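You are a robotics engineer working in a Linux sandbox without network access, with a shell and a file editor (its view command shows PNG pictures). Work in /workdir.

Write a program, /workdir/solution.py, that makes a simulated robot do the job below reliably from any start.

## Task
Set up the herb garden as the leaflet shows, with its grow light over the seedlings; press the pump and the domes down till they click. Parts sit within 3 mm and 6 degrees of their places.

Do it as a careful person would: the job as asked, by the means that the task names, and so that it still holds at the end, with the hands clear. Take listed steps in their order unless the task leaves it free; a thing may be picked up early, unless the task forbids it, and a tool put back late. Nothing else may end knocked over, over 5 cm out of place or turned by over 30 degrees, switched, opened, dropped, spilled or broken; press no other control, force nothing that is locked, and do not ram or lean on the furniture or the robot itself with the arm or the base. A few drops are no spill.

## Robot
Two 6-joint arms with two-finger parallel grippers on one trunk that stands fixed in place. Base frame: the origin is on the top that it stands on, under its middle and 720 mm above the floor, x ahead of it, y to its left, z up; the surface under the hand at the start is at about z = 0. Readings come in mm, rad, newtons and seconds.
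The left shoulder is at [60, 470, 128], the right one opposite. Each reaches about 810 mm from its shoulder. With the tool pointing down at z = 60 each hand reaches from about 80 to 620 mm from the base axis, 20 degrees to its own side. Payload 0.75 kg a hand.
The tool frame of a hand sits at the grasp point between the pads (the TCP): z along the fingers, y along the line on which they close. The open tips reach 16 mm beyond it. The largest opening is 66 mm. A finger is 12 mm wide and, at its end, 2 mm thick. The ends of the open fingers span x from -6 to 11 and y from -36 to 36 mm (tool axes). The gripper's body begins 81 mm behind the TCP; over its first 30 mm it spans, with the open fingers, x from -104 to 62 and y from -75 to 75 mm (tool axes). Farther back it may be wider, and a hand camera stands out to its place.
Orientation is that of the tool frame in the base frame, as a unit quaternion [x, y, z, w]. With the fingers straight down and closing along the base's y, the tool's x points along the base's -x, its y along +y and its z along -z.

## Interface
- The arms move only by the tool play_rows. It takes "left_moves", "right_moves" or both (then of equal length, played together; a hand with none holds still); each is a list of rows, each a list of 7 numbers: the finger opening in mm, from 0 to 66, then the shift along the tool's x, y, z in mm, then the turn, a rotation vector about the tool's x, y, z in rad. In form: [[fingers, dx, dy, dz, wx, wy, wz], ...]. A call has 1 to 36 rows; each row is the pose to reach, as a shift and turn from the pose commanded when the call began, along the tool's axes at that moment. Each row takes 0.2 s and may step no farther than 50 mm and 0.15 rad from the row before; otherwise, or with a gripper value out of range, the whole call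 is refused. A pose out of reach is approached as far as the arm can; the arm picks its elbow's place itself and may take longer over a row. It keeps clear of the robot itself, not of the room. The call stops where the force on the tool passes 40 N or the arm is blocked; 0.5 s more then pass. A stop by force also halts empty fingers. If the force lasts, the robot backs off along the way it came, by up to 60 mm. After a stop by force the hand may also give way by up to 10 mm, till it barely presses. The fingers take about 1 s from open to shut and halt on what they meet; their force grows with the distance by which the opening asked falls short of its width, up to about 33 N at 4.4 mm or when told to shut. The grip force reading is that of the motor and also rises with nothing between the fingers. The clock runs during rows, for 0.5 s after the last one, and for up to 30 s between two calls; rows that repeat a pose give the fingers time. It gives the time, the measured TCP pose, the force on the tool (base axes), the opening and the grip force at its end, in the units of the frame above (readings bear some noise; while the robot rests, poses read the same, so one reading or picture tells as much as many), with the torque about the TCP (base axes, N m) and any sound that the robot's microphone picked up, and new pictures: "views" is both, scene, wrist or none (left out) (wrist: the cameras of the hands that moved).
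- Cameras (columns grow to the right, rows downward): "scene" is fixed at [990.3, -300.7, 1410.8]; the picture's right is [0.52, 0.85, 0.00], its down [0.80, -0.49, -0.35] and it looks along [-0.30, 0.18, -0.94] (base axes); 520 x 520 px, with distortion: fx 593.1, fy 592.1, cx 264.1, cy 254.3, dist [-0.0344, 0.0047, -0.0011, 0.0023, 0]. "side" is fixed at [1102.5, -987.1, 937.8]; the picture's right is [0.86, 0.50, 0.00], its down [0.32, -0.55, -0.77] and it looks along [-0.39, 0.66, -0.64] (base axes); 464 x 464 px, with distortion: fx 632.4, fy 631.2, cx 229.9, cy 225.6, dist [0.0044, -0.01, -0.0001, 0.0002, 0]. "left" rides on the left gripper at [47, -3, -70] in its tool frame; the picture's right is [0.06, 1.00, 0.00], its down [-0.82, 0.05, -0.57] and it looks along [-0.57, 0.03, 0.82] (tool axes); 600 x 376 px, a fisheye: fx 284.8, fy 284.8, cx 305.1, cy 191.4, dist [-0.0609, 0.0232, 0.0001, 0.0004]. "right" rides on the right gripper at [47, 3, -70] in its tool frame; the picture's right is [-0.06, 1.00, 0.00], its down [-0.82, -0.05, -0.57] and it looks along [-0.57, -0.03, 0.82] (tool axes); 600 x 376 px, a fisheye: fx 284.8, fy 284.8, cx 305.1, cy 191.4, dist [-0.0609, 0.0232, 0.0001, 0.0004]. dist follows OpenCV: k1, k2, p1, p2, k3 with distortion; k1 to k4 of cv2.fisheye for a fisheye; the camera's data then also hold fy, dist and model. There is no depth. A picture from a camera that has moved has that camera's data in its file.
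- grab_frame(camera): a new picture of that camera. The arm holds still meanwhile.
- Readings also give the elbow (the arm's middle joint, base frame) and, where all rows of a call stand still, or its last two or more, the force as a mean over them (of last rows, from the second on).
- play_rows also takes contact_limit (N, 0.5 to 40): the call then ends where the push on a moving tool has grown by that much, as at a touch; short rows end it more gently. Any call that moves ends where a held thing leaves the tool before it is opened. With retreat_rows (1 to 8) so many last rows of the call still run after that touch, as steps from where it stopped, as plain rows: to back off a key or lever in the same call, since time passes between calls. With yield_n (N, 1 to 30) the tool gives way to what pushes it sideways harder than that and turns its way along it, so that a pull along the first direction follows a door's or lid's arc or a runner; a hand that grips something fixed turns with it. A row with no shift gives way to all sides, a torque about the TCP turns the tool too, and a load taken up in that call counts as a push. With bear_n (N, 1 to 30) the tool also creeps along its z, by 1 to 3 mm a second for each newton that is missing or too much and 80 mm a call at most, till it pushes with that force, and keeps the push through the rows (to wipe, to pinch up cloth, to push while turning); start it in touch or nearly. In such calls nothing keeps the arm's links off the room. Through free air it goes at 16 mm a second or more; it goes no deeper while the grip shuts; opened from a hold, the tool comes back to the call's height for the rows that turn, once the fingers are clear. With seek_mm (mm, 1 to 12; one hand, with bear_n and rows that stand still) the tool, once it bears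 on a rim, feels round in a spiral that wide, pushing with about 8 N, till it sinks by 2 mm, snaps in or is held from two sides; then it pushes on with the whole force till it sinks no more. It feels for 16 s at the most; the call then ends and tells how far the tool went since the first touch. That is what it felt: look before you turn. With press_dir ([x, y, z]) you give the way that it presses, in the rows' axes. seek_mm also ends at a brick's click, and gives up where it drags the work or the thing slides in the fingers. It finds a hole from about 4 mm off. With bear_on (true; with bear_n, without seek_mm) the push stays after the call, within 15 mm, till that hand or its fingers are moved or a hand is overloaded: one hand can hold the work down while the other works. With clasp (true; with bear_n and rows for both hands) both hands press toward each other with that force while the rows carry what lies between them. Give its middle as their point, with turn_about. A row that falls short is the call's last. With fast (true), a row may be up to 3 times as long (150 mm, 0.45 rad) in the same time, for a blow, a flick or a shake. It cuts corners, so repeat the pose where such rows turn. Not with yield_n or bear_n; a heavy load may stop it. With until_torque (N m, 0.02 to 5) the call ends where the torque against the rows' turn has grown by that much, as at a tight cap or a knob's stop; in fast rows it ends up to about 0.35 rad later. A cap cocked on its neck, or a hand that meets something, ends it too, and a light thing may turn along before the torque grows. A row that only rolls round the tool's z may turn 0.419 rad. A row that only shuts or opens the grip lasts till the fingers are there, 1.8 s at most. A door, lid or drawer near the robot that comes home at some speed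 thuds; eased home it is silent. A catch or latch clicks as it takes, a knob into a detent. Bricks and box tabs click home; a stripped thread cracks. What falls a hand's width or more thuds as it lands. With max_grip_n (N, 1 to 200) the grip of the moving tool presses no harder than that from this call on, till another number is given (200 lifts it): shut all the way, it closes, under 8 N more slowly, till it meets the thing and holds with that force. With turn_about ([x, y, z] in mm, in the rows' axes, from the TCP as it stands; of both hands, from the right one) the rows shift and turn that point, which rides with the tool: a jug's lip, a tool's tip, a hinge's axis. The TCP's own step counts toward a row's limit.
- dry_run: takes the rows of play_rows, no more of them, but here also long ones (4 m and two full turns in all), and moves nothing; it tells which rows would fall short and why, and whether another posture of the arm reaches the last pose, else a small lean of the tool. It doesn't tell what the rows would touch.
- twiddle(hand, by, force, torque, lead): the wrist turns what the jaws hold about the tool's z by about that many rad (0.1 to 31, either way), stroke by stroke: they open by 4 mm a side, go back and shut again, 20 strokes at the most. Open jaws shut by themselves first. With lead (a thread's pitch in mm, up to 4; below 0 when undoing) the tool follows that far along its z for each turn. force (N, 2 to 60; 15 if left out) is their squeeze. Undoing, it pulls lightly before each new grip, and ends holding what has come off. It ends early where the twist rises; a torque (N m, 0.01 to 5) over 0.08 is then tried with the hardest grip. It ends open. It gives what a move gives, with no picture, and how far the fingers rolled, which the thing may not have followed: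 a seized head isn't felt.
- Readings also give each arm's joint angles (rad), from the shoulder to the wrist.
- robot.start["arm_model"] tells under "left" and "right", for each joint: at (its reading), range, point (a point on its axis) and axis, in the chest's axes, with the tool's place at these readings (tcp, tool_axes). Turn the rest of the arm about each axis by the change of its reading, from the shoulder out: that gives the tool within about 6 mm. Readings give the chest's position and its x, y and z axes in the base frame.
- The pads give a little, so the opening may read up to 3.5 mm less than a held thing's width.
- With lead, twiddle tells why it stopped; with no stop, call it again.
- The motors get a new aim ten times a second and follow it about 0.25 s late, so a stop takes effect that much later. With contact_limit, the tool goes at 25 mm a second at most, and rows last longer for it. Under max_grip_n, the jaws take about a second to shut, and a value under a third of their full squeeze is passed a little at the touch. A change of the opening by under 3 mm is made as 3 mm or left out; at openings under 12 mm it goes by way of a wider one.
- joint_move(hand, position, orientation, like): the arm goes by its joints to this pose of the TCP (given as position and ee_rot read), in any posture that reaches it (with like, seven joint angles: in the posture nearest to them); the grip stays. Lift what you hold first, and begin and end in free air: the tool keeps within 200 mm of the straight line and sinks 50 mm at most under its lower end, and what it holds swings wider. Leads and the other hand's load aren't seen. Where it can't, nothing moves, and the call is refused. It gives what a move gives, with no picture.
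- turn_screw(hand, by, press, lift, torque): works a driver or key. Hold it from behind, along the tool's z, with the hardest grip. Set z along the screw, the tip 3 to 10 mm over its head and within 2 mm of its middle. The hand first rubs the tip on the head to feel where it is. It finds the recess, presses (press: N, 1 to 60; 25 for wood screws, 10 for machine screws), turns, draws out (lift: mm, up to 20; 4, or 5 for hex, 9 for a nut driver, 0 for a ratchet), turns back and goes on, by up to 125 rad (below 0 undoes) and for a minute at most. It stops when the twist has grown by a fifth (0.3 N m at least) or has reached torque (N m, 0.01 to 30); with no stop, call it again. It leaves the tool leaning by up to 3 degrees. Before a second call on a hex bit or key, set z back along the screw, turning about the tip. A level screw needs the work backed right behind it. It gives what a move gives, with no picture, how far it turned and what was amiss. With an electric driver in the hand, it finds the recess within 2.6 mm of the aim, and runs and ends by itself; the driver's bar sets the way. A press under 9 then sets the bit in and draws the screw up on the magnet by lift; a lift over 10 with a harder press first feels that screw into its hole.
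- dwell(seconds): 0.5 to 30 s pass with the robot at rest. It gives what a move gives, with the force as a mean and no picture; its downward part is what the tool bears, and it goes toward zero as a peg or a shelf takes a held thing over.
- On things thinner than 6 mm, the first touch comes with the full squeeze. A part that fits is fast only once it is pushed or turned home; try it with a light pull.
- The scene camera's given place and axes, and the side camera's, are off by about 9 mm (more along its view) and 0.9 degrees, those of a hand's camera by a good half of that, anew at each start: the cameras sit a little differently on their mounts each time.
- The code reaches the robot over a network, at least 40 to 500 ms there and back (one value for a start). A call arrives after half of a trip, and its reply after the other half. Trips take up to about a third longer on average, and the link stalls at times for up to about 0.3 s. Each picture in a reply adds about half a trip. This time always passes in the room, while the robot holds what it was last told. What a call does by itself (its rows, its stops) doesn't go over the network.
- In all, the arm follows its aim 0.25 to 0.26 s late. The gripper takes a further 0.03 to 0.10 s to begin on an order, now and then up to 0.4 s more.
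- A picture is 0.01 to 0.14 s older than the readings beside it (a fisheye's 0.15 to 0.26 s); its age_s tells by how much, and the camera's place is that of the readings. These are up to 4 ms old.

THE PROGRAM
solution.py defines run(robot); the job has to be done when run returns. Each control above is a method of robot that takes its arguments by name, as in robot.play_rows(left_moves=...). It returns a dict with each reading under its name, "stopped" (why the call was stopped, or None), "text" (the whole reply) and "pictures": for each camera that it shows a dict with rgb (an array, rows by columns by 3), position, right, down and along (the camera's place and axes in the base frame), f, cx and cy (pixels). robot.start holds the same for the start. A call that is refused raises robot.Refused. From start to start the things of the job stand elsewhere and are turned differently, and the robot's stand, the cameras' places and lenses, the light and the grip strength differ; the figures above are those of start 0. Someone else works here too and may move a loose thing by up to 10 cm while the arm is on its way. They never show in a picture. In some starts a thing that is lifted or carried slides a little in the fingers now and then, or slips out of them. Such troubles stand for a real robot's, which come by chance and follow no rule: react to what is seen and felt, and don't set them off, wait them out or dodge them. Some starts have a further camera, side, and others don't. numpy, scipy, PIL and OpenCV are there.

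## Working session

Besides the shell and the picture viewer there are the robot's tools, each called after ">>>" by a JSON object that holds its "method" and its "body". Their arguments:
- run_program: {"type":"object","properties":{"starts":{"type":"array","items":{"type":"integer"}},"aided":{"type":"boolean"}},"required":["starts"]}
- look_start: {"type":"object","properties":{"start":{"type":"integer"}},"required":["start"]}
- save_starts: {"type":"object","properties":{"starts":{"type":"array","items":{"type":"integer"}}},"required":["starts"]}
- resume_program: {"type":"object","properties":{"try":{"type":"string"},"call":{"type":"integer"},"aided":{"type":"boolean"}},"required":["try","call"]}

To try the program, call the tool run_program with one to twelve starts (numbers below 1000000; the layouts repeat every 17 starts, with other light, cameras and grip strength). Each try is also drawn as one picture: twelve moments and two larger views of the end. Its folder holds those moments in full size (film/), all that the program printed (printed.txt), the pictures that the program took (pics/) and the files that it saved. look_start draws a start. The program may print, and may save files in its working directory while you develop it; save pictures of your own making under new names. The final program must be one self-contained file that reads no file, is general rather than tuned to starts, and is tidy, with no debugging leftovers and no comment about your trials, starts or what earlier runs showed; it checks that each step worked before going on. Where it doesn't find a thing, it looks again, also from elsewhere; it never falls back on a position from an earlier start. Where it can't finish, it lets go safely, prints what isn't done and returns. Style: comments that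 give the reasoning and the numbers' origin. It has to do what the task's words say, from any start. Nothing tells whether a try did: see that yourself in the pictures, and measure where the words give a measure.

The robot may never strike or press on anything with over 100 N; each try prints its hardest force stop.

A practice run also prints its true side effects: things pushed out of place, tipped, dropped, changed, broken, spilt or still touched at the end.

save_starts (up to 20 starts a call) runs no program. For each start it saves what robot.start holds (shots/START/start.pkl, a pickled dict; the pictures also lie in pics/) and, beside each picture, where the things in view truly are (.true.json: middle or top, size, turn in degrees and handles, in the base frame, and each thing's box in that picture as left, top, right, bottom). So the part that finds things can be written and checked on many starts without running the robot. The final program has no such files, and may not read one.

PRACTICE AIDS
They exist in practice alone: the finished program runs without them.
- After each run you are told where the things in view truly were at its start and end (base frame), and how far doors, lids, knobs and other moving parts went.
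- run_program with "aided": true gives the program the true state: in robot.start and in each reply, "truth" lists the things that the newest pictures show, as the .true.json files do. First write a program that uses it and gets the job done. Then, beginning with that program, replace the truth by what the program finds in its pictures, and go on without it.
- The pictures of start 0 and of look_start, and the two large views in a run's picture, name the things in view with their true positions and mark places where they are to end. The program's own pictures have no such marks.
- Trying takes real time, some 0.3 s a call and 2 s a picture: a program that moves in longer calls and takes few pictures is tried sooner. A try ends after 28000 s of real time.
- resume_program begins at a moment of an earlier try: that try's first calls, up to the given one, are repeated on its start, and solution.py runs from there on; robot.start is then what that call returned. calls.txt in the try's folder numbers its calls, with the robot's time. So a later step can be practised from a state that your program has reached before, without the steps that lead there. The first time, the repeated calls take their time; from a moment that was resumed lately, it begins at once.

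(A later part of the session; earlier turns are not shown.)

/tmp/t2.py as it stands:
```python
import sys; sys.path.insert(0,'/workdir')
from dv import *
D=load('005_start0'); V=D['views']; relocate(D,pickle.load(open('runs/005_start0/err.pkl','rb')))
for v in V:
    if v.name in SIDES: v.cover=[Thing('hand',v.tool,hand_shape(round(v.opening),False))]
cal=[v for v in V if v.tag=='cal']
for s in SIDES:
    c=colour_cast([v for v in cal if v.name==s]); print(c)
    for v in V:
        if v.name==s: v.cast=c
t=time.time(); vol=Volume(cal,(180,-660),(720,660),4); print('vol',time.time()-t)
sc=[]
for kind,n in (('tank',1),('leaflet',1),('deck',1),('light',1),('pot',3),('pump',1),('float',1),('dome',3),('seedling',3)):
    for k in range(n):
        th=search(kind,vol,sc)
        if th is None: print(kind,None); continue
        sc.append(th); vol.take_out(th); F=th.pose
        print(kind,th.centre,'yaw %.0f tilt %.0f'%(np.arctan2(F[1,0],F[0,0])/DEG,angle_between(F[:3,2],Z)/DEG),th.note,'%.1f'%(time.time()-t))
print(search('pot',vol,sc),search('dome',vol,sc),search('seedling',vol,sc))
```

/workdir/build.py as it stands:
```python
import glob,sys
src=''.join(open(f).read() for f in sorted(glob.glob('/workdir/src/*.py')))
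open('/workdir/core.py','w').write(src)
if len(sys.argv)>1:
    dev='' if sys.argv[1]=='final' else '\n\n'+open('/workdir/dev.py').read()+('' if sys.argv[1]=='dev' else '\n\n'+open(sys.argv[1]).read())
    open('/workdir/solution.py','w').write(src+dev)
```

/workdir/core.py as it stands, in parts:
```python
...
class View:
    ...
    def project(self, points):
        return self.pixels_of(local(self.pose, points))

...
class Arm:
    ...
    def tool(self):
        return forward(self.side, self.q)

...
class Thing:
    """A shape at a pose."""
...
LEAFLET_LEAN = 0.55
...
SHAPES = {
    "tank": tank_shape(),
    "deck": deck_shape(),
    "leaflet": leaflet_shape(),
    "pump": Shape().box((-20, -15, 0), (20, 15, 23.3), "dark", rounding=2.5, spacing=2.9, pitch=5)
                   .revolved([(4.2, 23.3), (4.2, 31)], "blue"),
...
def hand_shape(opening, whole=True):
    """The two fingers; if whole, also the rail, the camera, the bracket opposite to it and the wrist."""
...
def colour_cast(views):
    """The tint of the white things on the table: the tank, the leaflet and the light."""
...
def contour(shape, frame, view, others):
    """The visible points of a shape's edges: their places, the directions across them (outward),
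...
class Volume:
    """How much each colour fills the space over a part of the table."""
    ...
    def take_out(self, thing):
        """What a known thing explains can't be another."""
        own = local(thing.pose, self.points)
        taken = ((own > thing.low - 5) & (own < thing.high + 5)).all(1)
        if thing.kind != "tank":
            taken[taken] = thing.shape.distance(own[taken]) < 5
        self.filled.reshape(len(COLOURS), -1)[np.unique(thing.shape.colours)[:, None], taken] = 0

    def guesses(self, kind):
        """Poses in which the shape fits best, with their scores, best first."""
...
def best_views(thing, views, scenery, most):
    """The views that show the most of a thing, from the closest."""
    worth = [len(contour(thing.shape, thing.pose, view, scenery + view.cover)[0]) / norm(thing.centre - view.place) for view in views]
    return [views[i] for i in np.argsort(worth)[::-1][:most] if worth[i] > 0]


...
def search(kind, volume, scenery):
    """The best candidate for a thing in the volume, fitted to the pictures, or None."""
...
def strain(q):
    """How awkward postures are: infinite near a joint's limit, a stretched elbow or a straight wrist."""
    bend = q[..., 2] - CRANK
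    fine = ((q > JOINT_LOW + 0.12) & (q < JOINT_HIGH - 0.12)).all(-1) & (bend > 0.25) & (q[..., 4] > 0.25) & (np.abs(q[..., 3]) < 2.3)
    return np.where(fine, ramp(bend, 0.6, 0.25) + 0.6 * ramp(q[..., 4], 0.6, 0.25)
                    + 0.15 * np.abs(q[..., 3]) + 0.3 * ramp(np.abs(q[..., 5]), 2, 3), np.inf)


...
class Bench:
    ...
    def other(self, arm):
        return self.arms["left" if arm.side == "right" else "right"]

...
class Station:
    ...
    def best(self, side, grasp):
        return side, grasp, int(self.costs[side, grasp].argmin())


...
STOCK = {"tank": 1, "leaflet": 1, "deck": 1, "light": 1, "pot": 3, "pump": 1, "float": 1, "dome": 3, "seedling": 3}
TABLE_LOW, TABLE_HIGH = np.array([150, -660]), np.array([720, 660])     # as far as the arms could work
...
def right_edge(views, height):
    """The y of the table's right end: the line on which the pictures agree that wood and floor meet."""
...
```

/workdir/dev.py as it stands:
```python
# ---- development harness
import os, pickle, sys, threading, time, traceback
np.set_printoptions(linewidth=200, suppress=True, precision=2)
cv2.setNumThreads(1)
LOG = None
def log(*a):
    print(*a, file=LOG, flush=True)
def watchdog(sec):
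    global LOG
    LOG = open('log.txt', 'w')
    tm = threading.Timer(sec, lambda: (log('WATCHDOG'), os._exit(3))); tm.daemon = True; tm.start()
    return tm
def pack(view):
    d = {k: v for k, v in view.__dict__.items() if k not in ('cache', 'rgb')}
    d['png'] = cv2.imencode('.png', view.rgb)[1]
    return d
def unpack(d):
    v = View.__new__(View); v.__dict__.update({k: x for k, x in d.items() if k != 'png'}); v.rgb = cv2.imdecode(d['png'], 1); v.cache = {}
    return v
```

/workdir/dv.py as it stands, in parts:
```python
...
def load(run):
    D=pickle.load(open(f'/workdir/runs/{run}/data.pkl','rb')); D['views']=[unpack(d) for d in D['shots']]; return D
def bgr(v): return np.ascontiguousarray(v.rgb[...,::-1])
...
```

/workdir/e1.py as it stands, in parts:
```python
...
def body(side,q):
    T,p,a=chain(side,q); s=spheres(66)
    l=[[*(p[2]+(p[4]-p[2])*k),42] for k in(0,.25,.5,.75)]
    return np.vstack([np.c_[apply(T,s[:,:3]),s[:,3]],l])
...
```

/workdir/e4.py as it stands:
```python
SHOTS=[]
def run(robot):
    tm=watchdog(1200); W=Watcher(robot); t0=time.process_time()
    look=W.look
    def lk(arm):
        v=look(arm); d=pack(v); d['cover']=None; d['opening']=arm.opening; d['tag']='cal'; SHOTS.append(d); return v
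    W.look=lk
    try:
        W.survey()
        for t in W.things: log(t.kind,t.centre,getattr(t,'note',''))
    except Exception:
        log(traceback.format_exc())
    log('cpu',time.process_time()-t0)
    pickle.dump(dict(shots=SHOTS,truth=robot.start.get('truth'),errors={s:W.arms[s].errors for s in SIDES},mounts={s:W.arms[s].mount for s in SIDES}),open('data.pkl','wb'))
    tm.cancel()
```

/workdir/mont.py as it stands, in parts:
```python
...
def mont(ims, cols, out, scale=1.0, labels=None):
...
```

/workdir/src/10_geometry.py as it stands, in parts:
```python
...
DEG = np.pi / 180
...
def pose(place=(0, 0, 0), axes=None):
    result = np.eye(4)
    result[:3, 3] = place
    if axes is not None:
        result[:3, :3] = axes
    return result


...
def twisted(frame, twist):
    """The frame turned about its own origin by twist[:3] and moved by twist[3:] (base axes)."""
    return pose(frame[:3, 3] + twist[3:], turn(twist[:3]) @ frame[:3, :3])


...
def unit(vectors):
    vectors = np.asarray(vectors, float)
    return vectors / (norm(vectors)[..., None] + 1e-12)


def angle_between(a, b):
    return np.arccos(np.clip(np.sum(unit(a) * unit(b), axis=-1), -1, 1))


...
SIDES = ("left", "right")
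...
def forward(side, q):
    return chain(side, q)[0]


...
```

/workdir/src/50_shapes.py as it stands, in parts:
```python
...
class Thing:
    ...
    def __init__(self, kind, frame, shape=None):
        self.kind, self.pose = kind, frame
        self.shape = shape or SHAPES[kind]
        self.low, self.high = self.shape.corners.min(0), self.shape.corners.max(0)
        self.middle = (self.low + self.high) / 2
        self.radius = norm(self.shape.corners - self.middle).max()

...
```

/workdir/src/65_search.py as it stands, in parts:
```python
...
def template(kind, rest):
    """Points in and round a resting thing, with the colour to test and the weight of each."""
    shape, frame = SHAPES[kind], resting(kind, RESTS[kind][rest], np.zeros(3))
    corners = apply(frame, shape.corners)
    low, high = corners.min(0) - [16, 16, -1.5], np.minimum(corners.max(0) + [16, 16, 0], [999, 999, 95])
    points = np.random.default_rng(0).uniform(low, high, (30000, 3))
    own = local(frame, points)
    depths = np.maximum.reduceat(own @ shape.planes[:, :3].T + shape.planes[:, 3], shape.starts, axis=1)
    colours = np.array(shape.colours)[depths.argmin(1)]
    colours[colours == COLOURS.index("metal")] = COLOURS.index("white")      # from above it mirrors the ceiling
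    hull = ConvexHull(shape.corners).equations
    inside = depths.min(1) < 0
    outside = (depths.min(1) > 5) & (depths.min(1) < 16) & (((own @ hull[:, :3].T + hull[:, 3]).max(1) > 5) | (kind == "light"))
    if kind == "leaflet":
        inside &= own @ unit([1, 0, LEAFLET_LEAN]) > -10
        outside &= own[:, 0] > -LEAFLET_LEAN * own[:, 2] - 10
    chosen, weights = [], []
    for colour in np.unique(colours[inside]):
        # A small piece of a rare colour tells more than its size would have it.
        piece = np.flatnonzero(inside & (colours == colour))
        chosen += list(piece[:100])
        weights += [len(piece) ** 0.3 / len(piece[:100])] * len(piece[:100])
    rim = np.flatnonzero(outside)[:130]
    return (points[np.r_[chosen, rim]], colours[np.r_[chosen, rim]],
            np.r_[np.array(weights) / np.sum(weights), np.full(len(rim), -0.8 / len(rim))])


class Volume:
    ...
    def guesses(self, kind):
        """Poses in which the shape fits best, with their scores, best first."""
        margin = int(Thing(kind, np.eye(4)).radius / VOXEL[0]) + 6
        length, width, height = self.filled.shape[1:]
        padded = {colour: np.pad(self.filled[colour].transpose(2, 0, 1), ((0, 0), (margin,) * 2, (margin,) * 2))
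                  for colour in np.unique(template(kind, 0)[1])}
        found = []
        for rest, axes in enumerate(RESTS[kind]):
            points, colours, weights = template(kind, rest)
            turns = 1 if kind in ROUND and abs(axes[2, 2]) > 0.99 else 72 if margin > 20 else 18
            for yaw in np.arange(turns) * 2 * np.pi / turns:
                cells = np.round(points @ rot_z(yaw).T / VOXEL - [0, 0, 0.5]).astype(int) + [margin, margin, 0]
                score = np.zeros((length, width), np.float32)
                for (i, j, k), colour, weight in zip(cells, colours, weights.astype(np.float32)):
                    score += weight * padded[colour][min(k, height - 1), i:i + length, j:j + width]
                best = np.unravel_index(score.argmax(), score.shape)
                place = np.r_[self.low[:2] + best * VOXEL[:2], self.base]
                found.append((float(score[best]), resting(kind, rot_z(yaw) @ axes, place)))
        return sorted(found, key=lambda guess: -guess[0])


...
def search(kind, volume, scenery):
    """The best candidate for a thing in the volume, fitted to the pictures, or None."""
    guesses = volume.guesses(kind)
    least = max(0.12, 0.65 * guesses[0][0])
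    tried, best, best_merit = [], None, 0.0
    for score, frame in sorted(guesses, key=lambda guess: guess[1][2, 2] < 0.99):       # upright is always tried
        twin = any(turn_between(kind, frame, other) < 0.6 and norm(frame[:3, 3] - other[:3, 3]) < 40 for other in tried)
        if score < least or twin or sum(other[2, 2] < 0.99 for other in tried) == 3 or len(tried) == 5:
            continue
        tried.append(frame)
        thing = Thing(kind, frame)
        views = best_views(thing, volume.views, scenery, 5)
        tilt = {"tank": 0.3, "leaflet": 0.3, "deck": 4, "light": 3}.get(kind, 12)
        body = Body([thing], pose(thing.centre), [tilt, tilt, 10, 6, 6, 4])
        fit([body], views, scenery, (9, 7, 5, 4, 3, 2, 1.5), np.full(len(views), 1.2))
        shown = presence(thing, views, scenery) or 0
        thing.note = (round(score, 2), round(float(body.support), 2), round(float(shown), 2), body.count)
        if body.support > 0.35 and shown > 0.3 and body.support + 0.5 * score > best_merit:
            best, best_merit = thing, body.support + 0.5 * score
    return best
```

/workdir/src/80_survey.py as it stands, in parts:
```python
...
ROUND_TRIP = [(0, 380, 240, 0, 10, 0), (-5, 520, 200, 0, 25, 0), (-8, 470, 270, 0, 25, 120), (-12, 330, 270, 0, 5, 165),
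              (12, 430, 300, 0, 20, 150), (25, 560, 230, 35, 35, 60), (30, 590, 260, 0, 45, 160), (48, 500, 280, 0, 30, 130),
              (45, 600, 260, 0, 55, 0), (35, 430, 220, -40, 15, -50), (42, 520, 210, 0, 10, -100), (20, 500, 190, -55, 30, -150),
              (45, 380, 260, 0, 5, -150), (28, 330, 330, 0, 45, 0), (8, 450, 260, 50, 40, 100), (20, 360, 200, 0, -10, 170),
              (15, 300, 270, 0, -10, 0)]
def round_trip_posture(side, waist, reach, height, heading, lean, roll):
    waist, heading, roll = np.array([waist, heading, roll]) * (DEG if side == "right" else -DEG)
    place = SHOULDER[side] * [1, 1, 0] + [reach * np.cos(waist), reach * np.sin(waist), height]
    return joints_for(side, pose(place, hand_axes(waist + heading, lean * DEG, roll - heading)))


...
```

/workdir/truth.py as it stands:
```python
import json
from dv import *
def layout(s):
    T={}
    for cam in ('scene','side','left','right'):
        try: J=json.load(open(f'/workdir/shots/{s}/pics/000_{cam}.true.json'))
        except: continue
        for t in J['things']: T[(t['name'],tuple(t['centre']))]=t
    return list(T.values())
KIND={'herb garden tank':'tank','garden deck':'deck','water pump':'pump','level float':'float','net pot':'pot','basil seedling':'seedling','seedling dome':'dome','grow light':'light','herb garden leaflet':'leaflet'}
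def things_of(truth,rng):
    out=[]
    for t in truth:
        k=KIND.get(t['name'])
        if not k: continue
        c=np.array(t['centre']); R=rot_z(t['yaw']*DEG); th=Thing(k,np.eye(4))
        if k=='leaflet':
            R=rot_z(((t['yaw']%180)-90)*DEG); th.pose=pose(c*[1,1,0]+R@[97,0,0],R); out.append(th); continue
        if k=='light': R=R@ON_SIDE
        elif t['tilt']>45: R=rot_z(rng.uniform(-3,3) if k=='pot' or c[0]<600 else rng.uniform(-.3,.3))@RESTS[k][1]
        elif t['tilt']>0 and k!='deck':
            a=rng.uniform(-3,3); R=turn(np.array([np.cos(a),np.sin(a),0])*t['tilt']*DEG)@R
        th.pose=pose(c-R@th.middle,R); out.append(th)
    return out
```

```bash
cd /workdir; sed -i 's/(20, 360, 200, 0, -10, 170)/(20, 360, 200, 0, -10, 150)/' src/80_survey.py; python3 build.py e4.py; cat > /tmp/t1.py <<'E'
import sys; sys.path.insert(0,'/workdir')
from dv import *
for st in ROUND_TRIP:
    for s in SIDES:
        q=round_trip_posture(s,*st); print(st,q/DEG,strain(q)) if s=='right' or np.isinf(strain(q)) else 0
E
python3 /tmp/t1.py; python3 /tmp/t2.py
```

```text
(0, 380, 240, 0, 10, 0) [ 0.   -2.7  91.46  0.   81.24  0.  ] 0.0
(-5, 520, 200, 0, 25, 0) [-5.   15.21 78.72 -0.   61.06  0.  ] 6.23583141186526e-18
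(-8, 470, 270, 0, 25, 120) [ -8.     5.3   78.96  -0.    70.75 120.  ] 0.02831853071795872
(-12, 330, 270, 0, 5, 165) [-12.    -8.47  91.63  -0.    91.84 165.  ] 0.2639379797371931
(12, 430, 300, 0, 20, 150) [ 12.     1.62  76.5   -0.    81.88 150.  ] 0.18539816339744833
(25, 560, 230, 35, 35, 60) [ 16.96  22.74  64.93  25.1   67.32 -22.65] 0.06572189369371972
(30, 590, 260, 0, 45, 160) [ 30.    17.85  70.98   0.    46.17 160.  ] 0.23775804095727815
(48, 500, 280, 0, 30, 130) [ 48.     8.31  74.61   0.    67.08 130.  ] 0.08067840827778854
(45, 600, 260, 0, 55, 0) [45.   15.46 79.62  0.   29.92 -0.  ] 0.13336888558654056
(35, 430, 220, -40, 15, -50) [ 39.87   6.25  85.01 -10.75  78.2   36.1 ] 0.028146712787671214
(42, 520, 210, 0, 10, -100) [  42.     26.61   56.23    0.     87.16 -100.  ] 5.739609906283037e-19
(20, 500, 190, -55, 30, -150) [ 30.48  18.51  77.3  -28.42  72.9  -23.73] 0.07441058003365203
(45, 380, 260, 0, 5, -150) [  45.      0.91   82.92   -0.     91.17 -150.  ] 0.18539816339744833
(28, 330, 330, 0, 45, 0) [ 28.   -31.51 110.65   0.    55.86   0.  ] 1.6280918509866432e-18
(8, 450, 260, 50, 40, 100) [ -7.01   4.03  87.85  37.59  72.75 -21.54] 0.09841850742716304
(20, 360, 200, 0, -10, 150) [ 20.     6.97  87.16  -0.    95.87 150.  ] 0.18539816339744833
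(15, 300, 270, 0, -10, 0) [ 15.    -4.31  87.55  -0.   106.76  -0.  ] 2.239132499985248e-18
[-0.05  0.  ]
[-0.06  0.  ]
vol 1.1881968975067139
tank [471.73 -43.23  46.88] yaw 94 tilt 0 (0.24, 0.81, 0.66, 686) 2.1
leaflet None
deck [ 393.22 -342.57   27.53] yaw 90 tilt 0 (0.5, 0.94, 0.77, 767) 2.9
light [462.9  282.06  18.03] yaw 89 tilt 90 (0.68, 0.74, 0.86, 407) 3.5
pot [ 500.49 -523.74   24.59] yaw -99 tilt 76 (0.73, 0.85, 0.97, 432) 4.0
pot [ 639.53 -507.4    23.8 ] yaw -48 tilt 76 (0.72, 0.85, 0.98, 462) 4.5
pot [ 504.65 -331.46   36.54] yaw -0 tilt 0 (0.62, 0.84, 0.84, 318) 4.8
pump [ 582.86 -407.45   23.55] yaw -2 tilt 1 (0.61, 0.93, 0.86, 261) 5.4
float [ 576.44 -291.98   62.66] yaw 0 tilt 1 (0.57, 0.89, 0.86, 456) 5.5
dome [472.24 382.11  39.  ] yaw 1 tilt 5 (0.56, 0.5, 0.75, 371) 6.0
dome [466.83 233.33  39.08] yaw -0 tilt 2 (0.56, 0.58, 0.81, 384) 6.4
dome [617.98 136.7   37.92] yaw -1 tilt 9 (0.53, 0.73, 0.89, 393) 6.9
seedling [549.36 302.31  48.23] yaw 0 tilt 0 (0.51, 0.89, 0.72, 240) 7.3
seedling [631.38 417.73  42.38] yaw -0 tilt 1 (0.47, 0.94, 0.75, 253) 7.6
seedling [652.51 286.21  23.42] yaw -3 tilt 81 (0.39, 0.84, 0.63, 328) 7.9
<core.Thing object at 0x7fcb559f49d0> None None
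```

>>> {"method": "run_program", "body": {"starts": [0,5,10,16], "aided": true}}

```text
start 0: the program ran to its end; ended at 172 s after 75 calls; force stops 0; side effects: none; picture: runs/009_start0/film.png
truly, at the start (base frame, mm): herb garden tank middle [465.0, -40.0, 43.0], turned 94.0 degrees; level float middle [570.0, -290.0, 61.0], turned 90.0 degrees; garden deck middle [387.0, -341.0, 26.0], turned 90.0 degrees; net pot middle [498.0, -330.0, 36.0], turned -78.0 degrees; basil seedling middle [647.0, 292.0, 19.0], turned -87.0 degrees; net pot middle [633.0, -505.0, 23.0], turned -127.0 degrees; basil seedling middle [543.0, 308.0, 46.0], turned 89.0 degrees; net pot middle [495.0, -522.0, 23.0], turned 164.0 degrees; basil seedling middle [626.0, 424.0, 38.0], turned -1.0 degrees; grow light middle [456.0, 287.0, 17.0], turned 89.0 degrees; water pump middle [576.0, -405.0, 24.0], turned 178.0 degrees; seedling dome middle [461.0, 240.0, 39.0], turned 89.0 degrees; seedling dome middle [612.0, 142.0, 35.0], turned -75.0 degrees; seedling dome middle [465.0, 388.0, 39.0], turned 89.0 degrees; herb garden leaflet middle [157.0, -96.0, 133.0], turned 91.0 degrees; seedling board middle [467.0, 287.0, 4.0], turned 89.0 degrees
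truly, at the end (base frame, mm): herb garden tank middle [465.0, -40.0, 43.0], turned 94.0 degrees; level float middle [570.0, -290.0, 61.0], turned 90.0 degrees; garden deck middle [387.0, -341.0, 26.0], turned 90.0 degrees; net pot middle [498.0, -330.0, 36.0], turned -78.0 degrees; basil seedling middle [647.0, 292.0, 19.0], turned -87.0 degrees; net pot middle [633.0, -505.0, 23.0], turned -127.0 degrees; basil seedling middle [543.0, 308.0, 46.0], turned 89.0 degrees; net pot middle [495.0, -522.0, 23.0], turned 164.0 degrees; basil seedling middle [626.0, 424.0, 38.0], turned -1.0 degrees; grow light middle [456.0, 287.0, 17.0], turned 89.0 degrees; water pump middle [576.0, -405.0, 24.0], turned 178.0 degrees; seedling dome middle [461.0, 240.0, 39.0], turned 89.0 degrees; seedling dome middle [612.0, 142.0, 35.0], turned -75.0 degrees; seedling dome middle [465.0, 388.0, 39.0], turned 89.0 degrees; deck board middle [462.0, -341.0, 8.0], turned 90.0 degrees; seedling board middle [467.0, 287.0, 4.0], turned 89.0 degrees

start 5: the program ran to its end; ended at 186 s after 76 calls; force stops 0; side effects: none; picture: runs/009_start5/film.png
truly, at the start (base frame, mm): herb garden tank middle [479.0, 87.0, 43.0], turned 80.0 degrees; level float middle [592.0, -191.0, 61.0], turned 89.0 degrees; garden deck middle [408.0, -237.0, 26.0], turned 89.0 degrees; net pot middle [565.0, -432.0, 23.0], turned 14.0 degrees; basil seedling middle [626.0, 282.0, 38.0], turned -52.0 degrees; net pot middle [519.0, -239.0, 36.0], turned 89.0 degrees; basil seedling middle [650.0, 419.0, 19.0], turned 66.0 degrees; net pot middle [650.0, -59.0, 23.0], turned -66.0 degrees; basil seedling middle [608.0, 532.0, 46.0], turned -85.0 degrees; grow light middle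 [452.0, 421.0, 17.0], turned 86.0 degrees; water pump middle [612.0, -265.0, 24.0], turned -30.0 degrees; seedling dome middle [454.0, 373.0, 39.0], turned 86.0 degrees; seedling dome middle [415.0, 450.0, 39.0], turned 86.0 degrees; seedling dome middle [465.0, 521.0, 39.0], turned 86.0 degrees; herb garden leaflet middle [190.0, 24.0, 133.0], turned 98.0 degrees; deck board middle [483.0, -238.0, 8.0], turned 89.0 degrees
truly, at the end (base frame, mm): herb garden tank middle [479.0, 87.0, 43.0], turned 80.0 degrees; level float middle [592.0, -191.0, 61.0], turned 89.0 degrees; garden deck middle [408.0, -237.0, 26.0], turned 89.0 degrees; net pot middle [565.0, -432.0, 23.0], turned 14.0 degrees; basil seedling middle [626.0, 282.0, 38.0], turned -52.0 degrees; net pot middle [519.0, -239.0, 36.0], turned 89.0 degrees; basil seedling middle [650.0, 419.0, 19.0], turned 66.0 degrees; net pot middle [650.0, -59.0, 23.0], turned -66.0 degrees; basil seedling middle [608.0, 532.0, 46.0], turned -85.0 degrees; grow light middle [452.0, 421.0, 17.0], turned 86.0 degrees; water pump middle [612.0, -265.0, 24.0], turned -30.0 degrees; seedling dome middle [454.0, 373.0, 39.0], turned 86.0 degrees; seedling dome middle [415.0, 450.0, 39.0], turned 86.0 degrees; seedling dome middle [465.0, 521.0, 39.0], turned 86.0 degrees; seedling board middle [463.0, 421.0, 4.0], turned 86.0 degrees; deck board middle [483.0, -238.0, 8.0], turned 89.0 degrees

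start 10: the program ran to its end; ended at 309 s after 139 calls; force stops 0; side effects: none; picture: runs/009_start10/film.png
truly, at the start (base frame, mm): herb garden tank middle [510.0, 67.0, 43.0], turned 95.0 degrees; level float middle [583.0, -190.0, 61.0], turned 90.0 degrees; garden deck middle [340.0, -266.0, 23.0], turned 4.0 degrees; net pot middle [535.0, -425.0, 23.0], turned -2.0 degrees; basil seedling middle [612.0, 292.0, 46.0], turned 170.0 degrees; net pot middle [450.0, -424.0, 23.0], turned -148.0 degrees; basil seedling middle [653.0, 333.0, 19.0], turned 128.0 degrees; net pot middle [471.0, -147.0, 36.0], turned -104.0 degrees; basil seedling middle [621.0, 534.0, 38.0], turned 169.0 degrees; grow light middle [464.0, 389.0, 17.0], turned 90.0 degrees; water pump middle [606.0, -277.0, 24.0], turned -43.0 degrees; seedling dome middle [470.0, 342.0, 39.0], turned 90.0 degrees; seedling dome middle [425.0, 416.0, 39.0], turned 90.0 degrees; seedling dome middle [634.0, 452.0, 35.0], turned -157.0 degrees; herb garden leaflet middle [201.0, 49.0, 133.0], turned 85.0 degrees; seedling board middle [475.0, 390.0, 4.0], turned 90.0 degrees
truly, at the end (base frame, mm): herb garden tank middle [510.0, 67.0, 43.0], turned 95.0 degrees; level float middle [583.0, -190.0, 61.0], turned 90.0 degrees; garden deck middle [340.0, -266.0, 23.0], turned 4.0 degrees; net pot middle [535.0, -425.0, 23.0], turned -2.0 degrees; basil seedling middle [612.0, 292.0, 46.0], turned 170.0 degrees; net pot middle [450.0, -424.0, 23.0], turned -148.0 degrees; basil seedling middle [653.0, 333.0, 19.0], turned 128.0 degrees; net pot middle [471.0, -147.0, 36.0], turned -104.0 degrees; basil seedling middle [621.0, 534.0, 38.0], turned 169.0 degrees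; grow light middle [464.0, 389.0, 17.0], turned 90.0 degrees; water pump middle [606.0, -277.0, 24.0], turned -43.0 degrees; seedling dome middle [470.0, 342.0, 39.0], turned 90.0 degrees; seedling dome middle [425.0, 416.0, 39.0], turned 90.0 degrees; seedling dome middle [634.0, 452.0, 35.0], turned -157.0 degrees; seedling board middle [475.0, 390.0, 4.0], turned 90.0 degrees; deck board middle [475.0, -240.0, 8.0], turned 90.0 degrees

start 16: the program ran to its end; ended at 170 s after 75 calls; force stops 0; side effects: none; picture: runs/009_start16/film.png
truly, at the start (base frame, mm): herb garden tank middle [501.0, 31.0, 43.0], turned -98.0 degrees; level float middle [605.0, -235.0, 61.0], turned 86.0 degrees; garden deck middle [419.0, -273.0, 26.0], turned 86.0 degrees; net pot middle [529.0, -202.0, 36.0], turned 151.0 degrees; basil seedling middle [620.0, 418.0, 38.0], turned -114.0 degrees; net pot middle [530.0, -280.0, 36.0], turned 86.0 degrees; basil seedling middle [649.0, 492.0, 19.0], turned -64.0 degrees; net pot middle [618.0, -309.0, 36.0], turned 178.0 degrees; basil seedling middle [629.0, 263.0, 38.0], turned -156.0 degrees; grow light middle [445.0, 384.0, 17.0], turned 83.0 degrees; water pump middle [617.0, -384.0, 24.0], turned 75.0 degrees; seedling dome middle [445.0, 336.0, 39.0], turned 83.0 degrees; seedling dome middle [410.0, 415.0, 39.0], turned 83.0 degrees; seedling dome middle [463.0, 483.0, 39.0], turned 83.0 degrees; seedling board middle [456.0, 383.0, 4.0], turned 83.0 degrees; deck board middle [494.0, -278.0, 8.0], turned 86.0 degrees
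truly, at the end (base frame, mm): herb garden tank middle [501.0, 31.0, 43.0], turned -98.0 degrees; level float middle [605.0, -235.0, 61.0], turned 86.0 degrees; garden deck middle [419.0, -273.0, 26.0], turned 86.0 degrees; net pot middle [529.0, -202.0, 36.0], turned 151.0 degrees; basil seedling middle [620.0, 418.0, 38.0], turned -114.0 degrees; net pot middle [530.0, -280.0, 36.0], turned 86.0 degrees; basil seedling middle [649.0, 492.0, 19.0], turned -64.0 degrees; net pot middle [618.0, -309.0, 36.0], turned 178.0 degrees; basil seedling middle [629.0, 263.0, 38.0], turned -156.0 degrees; grow light middle [445.0, 384.0, 17.0], turned 83.0 degrees; water pump middle [617.0, -384.0, 24.0], turned 75.0 degrees; seedling dome middle [445.0, 336.0, 39.0], turned 83.0 degrees; seedling dome middle [410.0, 415.0, 39.0], turned 83.0 degrees; seedling dome middle [463.0, 483.0, 39.0], turned 83.0 degrees; seedling board middle [456.0, 383.0, 4.0], turned 83.0 degrees; deck board middle [494.0, -278.0, 8.0], turned 86.0 degrees
```

```bash
cd /workdir; for s in 0 5 10 16; do echo == $s; cat runs/009_start$s/log.txt; done
```

```text
== 0
tank [473.21 -43.05  47.15] (0.28, 0.82, 0.68, 758)
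leaflet [188.88 -97.28 138.06] (0.32, 0.91, 0.69, 280)
deck [ 394.55 -342.51   27.96] (0.53, 0.95, 0.78, 1071)
light [464.4 282.3  19.4] (0.7, 0.76, 0.93, 587)
pot [ 501.81 -524.43   24.62] (0.73, 0.88, 0.97, 407)
pot [ 640.19 -507.55   24.62] (0.75, 0.83, 0.98, 470)
pot [ 506.62 -331.31   34.12] (0.63, 0.87, 0.75, 390)
pump [ 583.36 -407.58   24.06] (0.67, 0.91, 0.86, 314)
float [ 577.51 -292.05   62.48] (0.59, 0.89, 0.84, 488)
dome [472.52 380.65  40.66] (0.57, 0.54, 0.77, 425)
dome [468.41 234.59  40.19] (0.56, 0.58, 0.83, 426)
dome [619.54 137.21  37.62] (0.56, 0.77, 0.88, 394)
seedling [550.72 302.85  48.04] (0.52, 0.93, 0.72, 258)
seedling [633.51 419.    41.73] (0.45, 0.92, 0.76, 267)
seedling [654.26 286.97  23.22] (0.38, 0.8, 0.6, 322)
chair [ 318.5 -861.    57.5] 
cpu 16.596495973
== 5
tank [483.65  81.1   45.29] (0.31, 0.8, 0.77, 722)
leaflet [213.2   63.55 137.42] (0.29, 0.6, 0.77, 264)
deck [ 409.27 -241.52   26.89] (0.52, 0.94, 0.76, 925)
light [461.37 415.05  18.28] (0.7, 0.83, 0.88, 610)
pot [ 564.55 -439.2    23.16] (0.79, 0.84, 0.96, 440)
pot [653.51 -66.79  24.36] (0.72, 0.82, 0.95, 445)
pot [ 520.82 -245.27   34.94] (0.59, 0.83, 0.76, 383)
pump [ 614.62 -272.29   23.35] (0.6, 0.92, 0.89, 331)
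float [ 594.26 -197.11   61.47] (0.59, 0.86, 0.86, 445)
dome [476.05 517.08  37.9 ] (0.56, 0.52, 0.79, 316)
dome [462.67 367.76  39.44] (0.56, 0.62, 0.78, 413)
dome [423.23 446.85  38.19] (0.53, 0.6, 0.78, 341)
seedling [618.25 524.86  47.67] (0.52, 0.94, 0.74, 234)
seedling [632.26 274.74  41.33] (0.48, 0.95, 0.73, 293)
seedling [657.85 411.33  23.65] (0.39, 0.9, 0.63, 321)
chair [ 318.5 -813.    57.5] 
cpu 15.755617077000002
== 10
tank [512.55  69.7   43.88] (0.28, 0.78, 0.72, 827)
leaflet [227.2   47.   136.43] (0.29, 0.95, 0.77, 313)
deck [ 345.58 -263.75   22.91] (0.51, 0.93, 0.72, 1146)
light [464.71 391.35  14.74] (0.75, 0.72, 0.88, 646)
pot [ 540.53 -420.28   20.82] (0.8, 0.85, 0.95, 474)
pot [ 455.78 -419.51   21.86] (0.8, 0.77, 0.94, 487)
pot [ 475.37 -143.36   33.38] (0.59, 0.74, 0.76, 344)
pump [ 611.36 -272.25   20.82] (0.63, 0.83, 0.86, 329)
float [ 587.05 -185.49   59.78] (0.6, 0.86, 0.81, 489)
dome [470.56 345.31  37.03] (0.64, 0.63, 0.82, 458)
dome [633.75 455.8   32.76] (0.62, 0.7, 0.9, 408)
dome [424.09 418.25  36.81] (0.61, 0.55, 0.81, 421)
seedling [617.93 536.55  39.25] (0.47, 0.9, 0.76, 295)
seedling [613.36 295.64  44.03] (0.39, 0.86, 0.75, 296)
seedling [656.92 316.12  19.5 ] (0.4, 0.39, 0.66, 254)
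chair [ 318.5 -809.    57.5] 
cpu 38.986573409
== 16
tank [497.88  27.86  45.05] (0.22, 0.82, 0.62, 706)
leaflet [181.19 -23.45 138.22] (0.29, 0.95, 0.77, 285)
deck [ 413.94 -274.23   26.88] (0.45, 0.85, 0.61, 1025)
light [444.67 380.18  16.12] (0.67, 0.77, 0.88, 616)
pot [ 524.31 -282.     36.77] (0.6, 0.81, 0.81, 356)
pot [ 524.16 -203.84   34.64] (0.54, 0.79, 0.76, 371)
pot [ 612.16 -311.03   36.28] (0.54, 0.77, 0.76, 362)
pump [ 610.66 -385.46   24.11] (0.61, 0.92, 0.87, 322)
float [ 599.4  -237.02   61.34] (0.55, 0.8, 0.79, 452)
dome [443.94 332.37  38.07] (0.61, 0.56, 0.79, 454)
dome [464.76 479.8   37.8 ] (0.59, 0.59, 0.79, 393)
dome [408.76 413.02  37.52] (0.56, 0.54, 0.81, 436)
seedling [618.38 412.99  39.25] (0.49, 0.91, 0.77, 292)
seedling [626.33 258.05  39.49] (0.46, 0.96, 0.75, 263)
seedling [647.65 486.78  21.08] (0.39, 0.82, 0.65, 347)
chair [ 318.5 -811.    57.5] 
cpu 16.032073716
```

```bash
cd /workdir; cat >> dv.py <<'E'
def load9(run):
    D=load(run); V=D['views']
    for v in V:
        v.tool=forward(v.name,v.q+D['errors'][v.name][:6]); v.pose=v.tool@twisted(D['mounts'][v.name],D['errors'][v.name][6:])
        v.cover=[Thing('hand',v.tool,hand_shape(round(v.opening),False))]
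    for s in SIDES:
        c=colour_cast([v for v in V if v.name==s])
        for v in V:
            if v.name==s: v.cast=c
    return D,V
def overlay(v,things,scenery=None,scale=1,im=None):
    im=bgr(v).copy() if im is None else im
    if scale!=1: im=cv2.resize(im,None,fx=scale,fy=scale,interpolation=cv2.INTER_CUBIC)
    for t in things:
        p,_,_,al=contour(t.shape,t.pose,v,[o for o in (scenery or things) if o is not t]+v.cover)
        for u,a in zip((v.project(p)+.5)*scale-.5,al): cv2.circle(im,tuple(np.round(u*16).astype(int)),12 if scale>1 else 8,(255,0,255) if a else (0,0,255),-1,cv2.LINE_AA,4)
    return im
E
cat > /tmp/t2.py <<'E'
import sys; sys.path.insert(0,'/workdir')
from dv import *
D,V=load9(sys.argv[1]); V=V[:34]
t=time.time(); vol=Volume(V,TABLE_LOW,TABLE_HIGH,4)
sc=[]
for kind,n in STOCK.items():
    for k in range(n):
        if kind in sys.argv[2:]:
            for s,F in vol.guesses(kind)[:6]: print('   ',kind,'%.2f'%s,Thing(kind,F).centre,'yaw %.0f'%(np.arctan2(F[1,0],F[0,0])/DEG), F[:3,2])
        th=search(kind,vol,sc)
        if th is None: print(kind,None); continue
        sc.append(th); vol.take_out(th); F=th.pose
        print(kind,th.centre,'yaw %.0f tilt %.0f'%(np.arctan2(F[1,0],F[0,0])/DEG,angle_between(F[:3,2],Z)/DEG),th.note,'%.1f'%(time.time()-t))
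print(search('pot',vol,sc),search('dome',vol,sc),search('seedling',vol,sc))
tg=[t for t in sc if t.kind==sys.argv[2]][-1]
vs=best_views(tg,V,sc,6)
cv2.imwrite('/workdir/view/a.png',mont([overlay(v,sc) for v in vs],2))
E
cat mont.py; python3 /tmp/t2.py 009_start10 seedling
```

```text
import sys, cv2, numpy as np, os
def mont(ims, cols, out, scale=1.0, labels=None):
    ims=[cv2.resize(i,None,fx=scale,fy=scale,interpolation=cv2.INTER_CUBIC) if scale!=1 else i.copy() for i in ims]
    h=max(i.shape[0] for i in ims); w=max(i.shape[1] for i in ims)
    rows=(len(ims)+cols-1)//cols
    M=np.zeros((rows*h,cols*w,3),np.uint8)
    for k,i in enumerate(ims):
        i=np.ascontiguousarray(i)
        if labels: cv2.putText(i,str(labels[k]),(4,18),0,0.6,(0,255,255),2)
        M[k//cols*h:k//cols*h+i.shape[0],k%cols*w:k%cols*w+i.shape[1]]=i
    cv2.imwrite(out,M)
if __name__=='__main__':
    out,cols,scale=sys.argv[1],int(sys.argv[2]),float(sys.argv[3])
    mont([cv2.imread(f) for f in sys.argv[4:]],cols,out,scale,[os.path.basename(f)[:-4] for f in sys.argv[4:]])
tank [512.77  69.86  43.72] yaw 95 tilt 0 (0.27, 0.77, 0.71, 700) 2.4
leaflet None
deck [ 345.37 -263.23   22.78] yaw 4 tilt 6 (0.5, 0.93, 0.71, 912) 3.8
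light [464.93 391.72  15.33] yaw 90 tilt 89 (0.74, 0.76, 0.88, 601) 4.4
pot [ 540.87 -420.41   21.25] yaw -84 tilt 77 (0.78, 0.8, 0.95, 417) 4.9
pot [ 455.64 -419.51   22.02] yaw -82 tilt 77 (0.78, 0.76, 0.95, 470) 5.3
pot [ 475.32 -143.42   33.75] yaw -0 tilt 1 (0.6, 0.72, 0.74, 346) 5.7
pump [ 611.38 -272.39   21.09] yaw 137 tilt 2 (0.64, 0.8, 0.85, 329) 6.4
float [ 587.56 -185.5    59.85] yaw 1 tilt 0 (0.58, 0.83, 0.81, 482) 6.8
dome [470.78 344.76  37.35] yaw -1 tilt 2 (0.63, 0.63, 0.83, 459) 7.4
dome [633.91 455.68  32.6 ] yaw -3 tilt 12 (0.61, 0.67, 0.89, 414) 7.8
dome [425.32 417.52  37.28] yaw 1 tilt 1 (0.6, 0.62, 0.84, 414) 8.3
    seedling 0.47 [615.  535.   41.5] yaw 0 [0. 0. 1.]
    seedling 0.42 [619.79 539.47  23.01] yaw 20 [0.93 0.34 0.16]
    seedling 0.40 [619.64 529.57  23.01] yaw 40 [0.76 0.63 0.16]
    seedling 0.36 [655.49 325.28  23.01] yaw -120 [-0.49 -0.86  0.16]
    seedling 0.35 [619.91 540.    23.01] yaw 0 [0.99 0.   0.16]
    seedling 0.35 [650.36 325.43  23.01] yaw -140 [-0.76 -0.63  0.16]
seedling [618.2  536.77  39.31] yaw -0 tilt 1 (0.47, 0.88, 0.74, 271) 8.9
    seedling 0.37 [615.  295.   41.5] yaw 0 [0. 0. 1.]
    seedling 0.36 [655.49 325.28  23.01] yaw -120 [-0.49 -0.86  0.16]
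    seedling 0.35 [650.36 325.43  23.01] yaw -140 [-0.76 -0.63  0.16]
    seedling 0.35 [649.79 340.53  23.01] yaw -20 [ 0.93 -0.34  0.16]
    seedling 0.35 [656.48 325.13  23.01] yaw -100 [-0.17 -0.97  0.16]
    seedling 0.34 [620.21 289.47  23.01] yaw 160 [-0.93  0.34  0.16]
seedling [613.54 295.68  43.88] yaw -0 tilt 1 (0.37, 0.83, 0.77, 295) 9.3
    seedling 0.38 [656.48 325.13  23.01] yaw -100 [-0.17 -0.97  0.16]
    seedling 0.37 [655.49 320.28  23.01] yaw -120 [-0.49 -0.86  0.16]
    seedling 0.37 [650.09 335.    23.01] yaw 180 [-0.99  0.    0.16]
    seedling 0.35 [645.21 330.53  23.01] yaw -160 [-0.93 -0.34  0.16]
    seedling 0.35 [649.79 340.53  23.01] yaw -20 [ 0.93 -0.34  0.16]
    seedling 0.34 [655.36 330.43  23.01] yaw -140 [-0.76 -0.63  0.16]
seedling [652.18 337.82  18.83] yaw -38 tilt 87 (0.35, 0.73, 0.66, 343) 9.8
None None NoneTraceback (most recent call last):
  File "/tmp/t2.py", line 17, in <module>
    cv2.imwrite('/workdir/view/a.png',mont([overlay(v,sc) for v in vs],2))
                                      ~~~~^^^^^^^^^^^^^^^^^^^^^^^^^^^^^^^
TypeError: mont() missing 1 required positional argument: 'out'
```

```bash
cd /workdir; cat > /tmp/t3.py <<'E'
import sys; sys.path.insert(0,'/workdir')
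from truth import *
D,V=load9(sys.argv[1]); V=V[:34]
vol=Volume(V,TABLE_LOW,TABLE_HIGH,4)
tank=search('tank',vol,[]); vol.take_out(tank)
for s,F in vol.guesses('leaflet')[:6]: print('%.2f'%s,F[:3,3],'yaw %.0f'%(np.arctan2(F[1,0],F[0,0])/DEG))
th=search('leaflet',vol,[tank]); print(th and (th.pose[:3,3],th.note))
tr=[t for t in things_of(D['truth'],np.random.default_rng(0)) if t.kind=='leaflet'][0]; print('truth',tr.pose[:3,3],np.arctan2(tr.pose[1,0],tr.pose[0,0])/DEG)
g=Thing('leaflet',vol.guesses('leaflet')[0][1])
vs=best_views(g,V,[tank],6)
mont([overlay(v,[tank,g]) for v in vs],2,'/workdir/view/a.png')
E
python3 /tmp/t3.py 009_start10
```

```text
0.37 [137.12  30.     4.  ] yaw 180
0.34 [147.4   36.35   4.  ] yaw 175
0.31 [137.4   43.65   4.  ] yaw -175
0.30 [143.23  67.65   4.  ] yaw 170
0.30 [612.6  106.35   4.  ] yaw 5
0.30 [133.23  37.35   4.  ] yaw -170
None
truth [297.63  40.55   0.  ] -5.0
```

View /workdir/view/a.png

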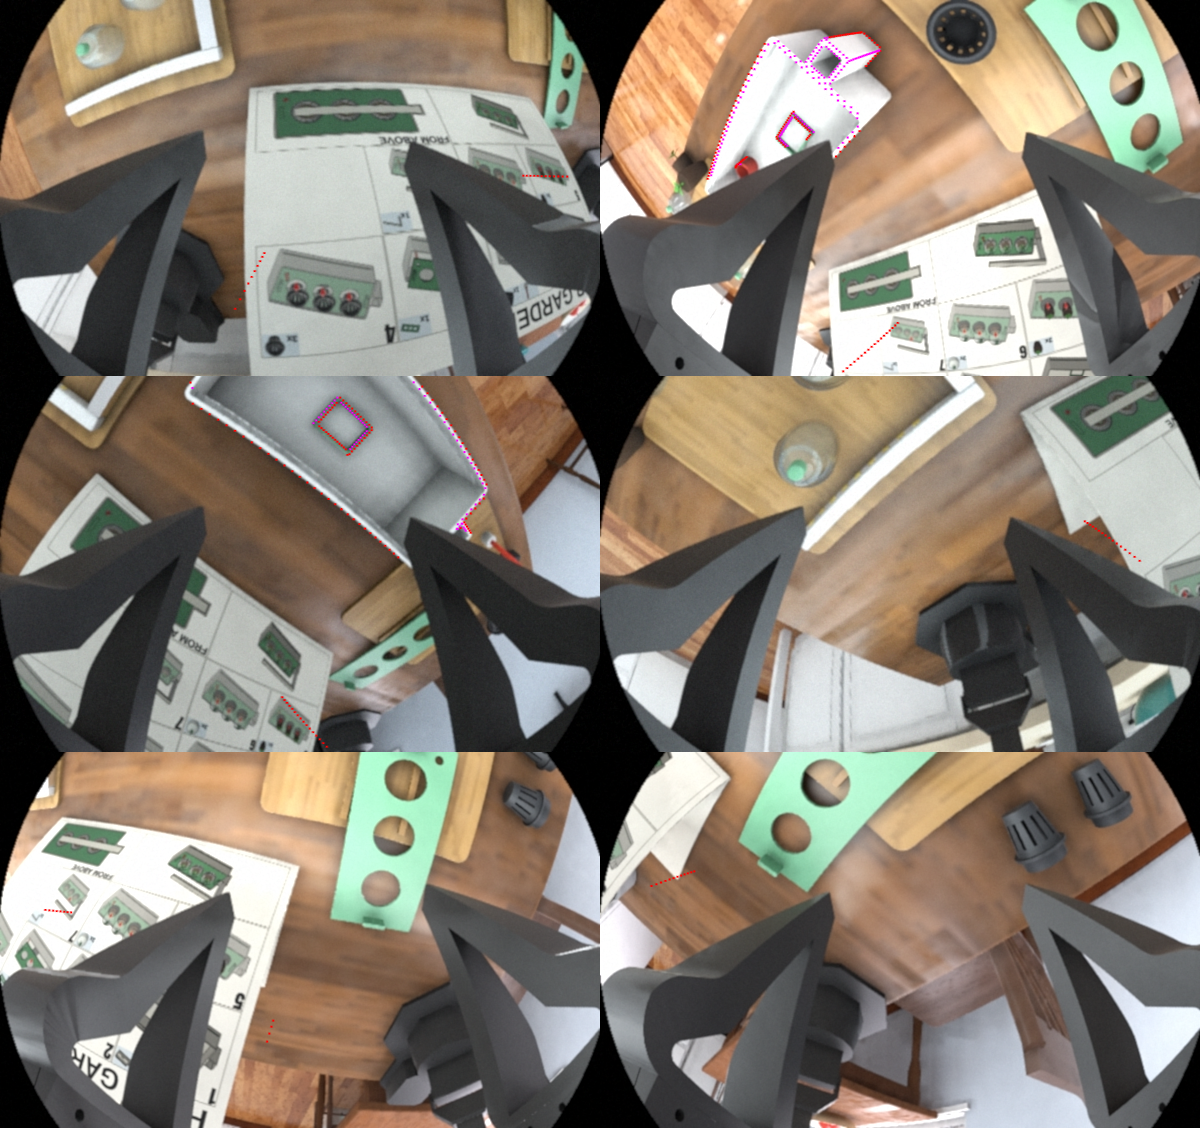

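```bash
cd /workdir; python3 - <<'E'
import re
p='src/65_search.py'; s=open(p).read()
s=s.replace("""    if kind == "leaflet":
        inside &= own @ unit([1, 0, LEAFLET_LEAN]) > -10
        outside &= own[:, 0] > -LEAFLET_LEAN * own[:, 2] - 10
""","""    if kind == "leaflet":       # only the sheet is white, and its ends tell as much as its long foot
        before = own @ unit([1, 0, LEAFLET_LEAN])
        inside &= before > -10
        outside &= (before > -10) & ((np.abs(own[:, 1]) > 213) | (np.arange(len(own)) % 16 == 0))
""")
s=s.replace("""            for yaw in np.arange(turns) * 2 * np.pi / turns:
""","""            # The leaflet stands with its back to the trunk.
            for yaw in np.arange(-25, 26, 5) * DEG if kind == "leaflet" else np.arange(turns) * 2 * np.pi / turns:
""")
s=s.replace("""        if score < least or twin or sum(other[2, 2] < 0.99 for other in tried) == 3 or len(tried) == 5:
            continue""","""        if score < least or twin or len(tried) == 7 or (best and best.support > 0.8):
            continue""")
s=s.replace("""        thing.note = (round(score, 2), round(float(body.support), 2), round(float(shown), 2), body.count)
""","""        thing.support = body.support
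""")
open(p,'w').write(s)
p='src/50_shapes.py'; s=open(p).read()
s=s.replace("""        self.shape = shape or SHAPES[kind]
""","""        self.shape = shape or SHAPES[kind]
        self.support = 0.0      # how well the pictures bore the pose out when it was found
""")
open(p,'w').write(s)
E
python3 build.py; cat > /tmp/t2.py <<'E'
import sys; sys.path.insert(0,'/workdir')
from truth import *
for run in sys.argv[1:]:
    D,V=load9(run); V=V[:34]
    t=time.time(); vol=Volume(V,TABLE_LOW,TABLE_HIGH,4)
    sc=[]; TT=things_of(D['truth'],np.random.default_rng(0)); out=[]
    for kind,n in STOCK.items():
        for k in range(n):
            th=search(kind,vol,sc)
            if th is None: out.append(kind+':NONE'); continue
            sc.append(th); vol.take_out(th); F=th.pose
            c=[x for x in TT if x.kind==kind]
            d=min((th.centre-x.centre for x in c),key=norm) if c else np.zeros(3)
            out.append('%s %.2f(%.0f %.0f %.0f)'%(kind[:3],th.support,*d))
    print(run,' '.join(out),[k for k in('pot','dome','seedling') if search(k,vol,sc)],'%.0fs'%(time.time()-t),right_edge(V,sc[0].pose[2,3]))
E
python3 /tmp/t2.py 009_start0 009_start5 009_start10 009_start16
```

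```text
009_start0 tan 0.82(8 -3 4) lea 0.91(8 -2 5) dec 0.89(8 -2 2) lig 0.76(8 -5 2) pot 0.82(7 -2 2) pot 0.87(7 -2 2) pot 0.87(9 -1 -2) pum 0.91(7 -3 0) flo 0.89(8 -2 1) dom 0.54(7 -7 2) dom 0.57(7 -5 1) dom 0.77(8 -5 3) see 0.93(8 -5 2) see 0.92(8 -5 4) see 0.79(7 -5 4) ['pot', 'dome'] 10s -630.0
009_start5 tan 0.80(5 -6 2) leaflet:NONE dec 0.91(1 -5 1) lig 0.83(9 -6 1) pot 0.84(2 -6 -1) pot 0.85(-0 -7 0) pot 0.82(4 -8 1) pum 0.93(3 -7 -1) flo 0.87(2 -6 0) dom 0.50(11 -4 -1) dom 0.62(9 -5 0) dom 0.60(8 -3 -1) see 0.94(10 -7 2) see 0.95(6 -7 3) see 0.90(8 -8 5) ['pot'] 9s -534.0
009_start10 tan 0.77(3 3 1) lea 0.59(-2 -46 4) dec 0.93(5 3 -0) lig 0.76(1 3 -2) pot 0.80(6 5 -2) pot 0.76(6 4 -1) pot 0.72(4 4 -2) pum 0.80(5 5 -3) flo 0.83(5 5 -1) dom 0.63(1 3 -2) dom 0.67(-0 4 -2) dom 0.62(0 2 -2) see 0.88(-3 3 1) see 0.83(2 4 -2) see 0.73(-1 5 -0) [] 12s -526.0
009_start16 tan 0.83(-3 -3 2) leaflet:NONE dec 0.82(-5 -2 1) lig 0.78(-0 -4 -1) pot 0.81(-6 -2 1) pot 0.79(-5 -2 -1) pot 0.77(-6 -2 0) pum 0.92(-6 -1 0) flo 0.80(-6 -2 0) dom 0.56(-1 -4 -1) dom 0.59(2 -3 -1) dom 0.54(-1 -2 -1) see 0.92(-2 -5 1) see 0.96(-3 -5 1) see 0.82(-1 -5 2) [] 11s -530.0
```

```bash
cd /workdir; python3 /tmp/t3.py 009_start5;  python3 /tmp/t3.py 009_start10; python3 /tmp/t3.py 009_start0; sed -i 's/^tr=.*//' /tmp/t3.py; python3 /tmp/t3.py 009_start16
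```

```text
0.52 [261.05 -19.2    4.  ] yaw 25
0.49 [248.48 -40.08   4.  ] yaw 20
0.48 [292.6  -41.35   4.  ] yaw -5
0.47 [301.77 -52.65   4.  ] yaw -10
0.47 [302.6  -43.65   4.  ] yaw 5
0.47 [230.39 -36.14   4.  ] yaw 15
None
truth [286.06  37.5    0.  ] 8.0
0.55 [266.05 100.8    4.  ] yaw 25
0.49 [253.48  94.92   4.  ] yaw 20
0.45 [265.39  88.86   4.  ] yaw 15
0.45 [241.05  84.2    4.  ] yaw -25
0.45 [296.77 -12.65   4.  ] yaw -10
0.44 [300.39 -18.86   4.  ] yaw -15
0.45 [ 272.6  -121.35    4.  ] yaw -5
0.44 [ 238.48 -135.08    4.  ] yaw 20
0.44 [ 231.05 -124.2     4.  ] yaw 25
0.42 [ 235.39 -136.14    4.  ] yaw 15
0.42 [ 246.77 -182.65    4.  ] yaw -10
0.42 [ 241.05 -135.8     4.  ] yaw -25
0.49 [256.77 -72.65   4.  ] yaw -10
0.48 [267.6  -66.35   4.  ] yaw -5
0.46 [221.05 -54.2    4.  ] yaw 25
0.46 [255.39 -58.86   4.  ] yaw -15
0.46 [248.48 -59.92   4.  ] yaw -20
0.45 [220.39 -51.14   4.  ] yaw 15
NoneTraceback (most recent call last):
  File "/tmp/t3.py", line 7, in <module>
    th=search('leaflet',vol,[tank]); print(th and (th.pose[:3,3],th.note))
                                                                 ^^^^^^^
AttributeError: 'Thing' object has no attribute 'note'
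Traceback (most recent call last):
  File "/tmp/t3.py", line 7, in <module>
    th=search('leaflet',vol,[tank]); print(th and (th.pose[:3,3],th.note))
                                                                 ^^^^^^^
AttributeError: 'Thing' object has no attribute 'note'
```

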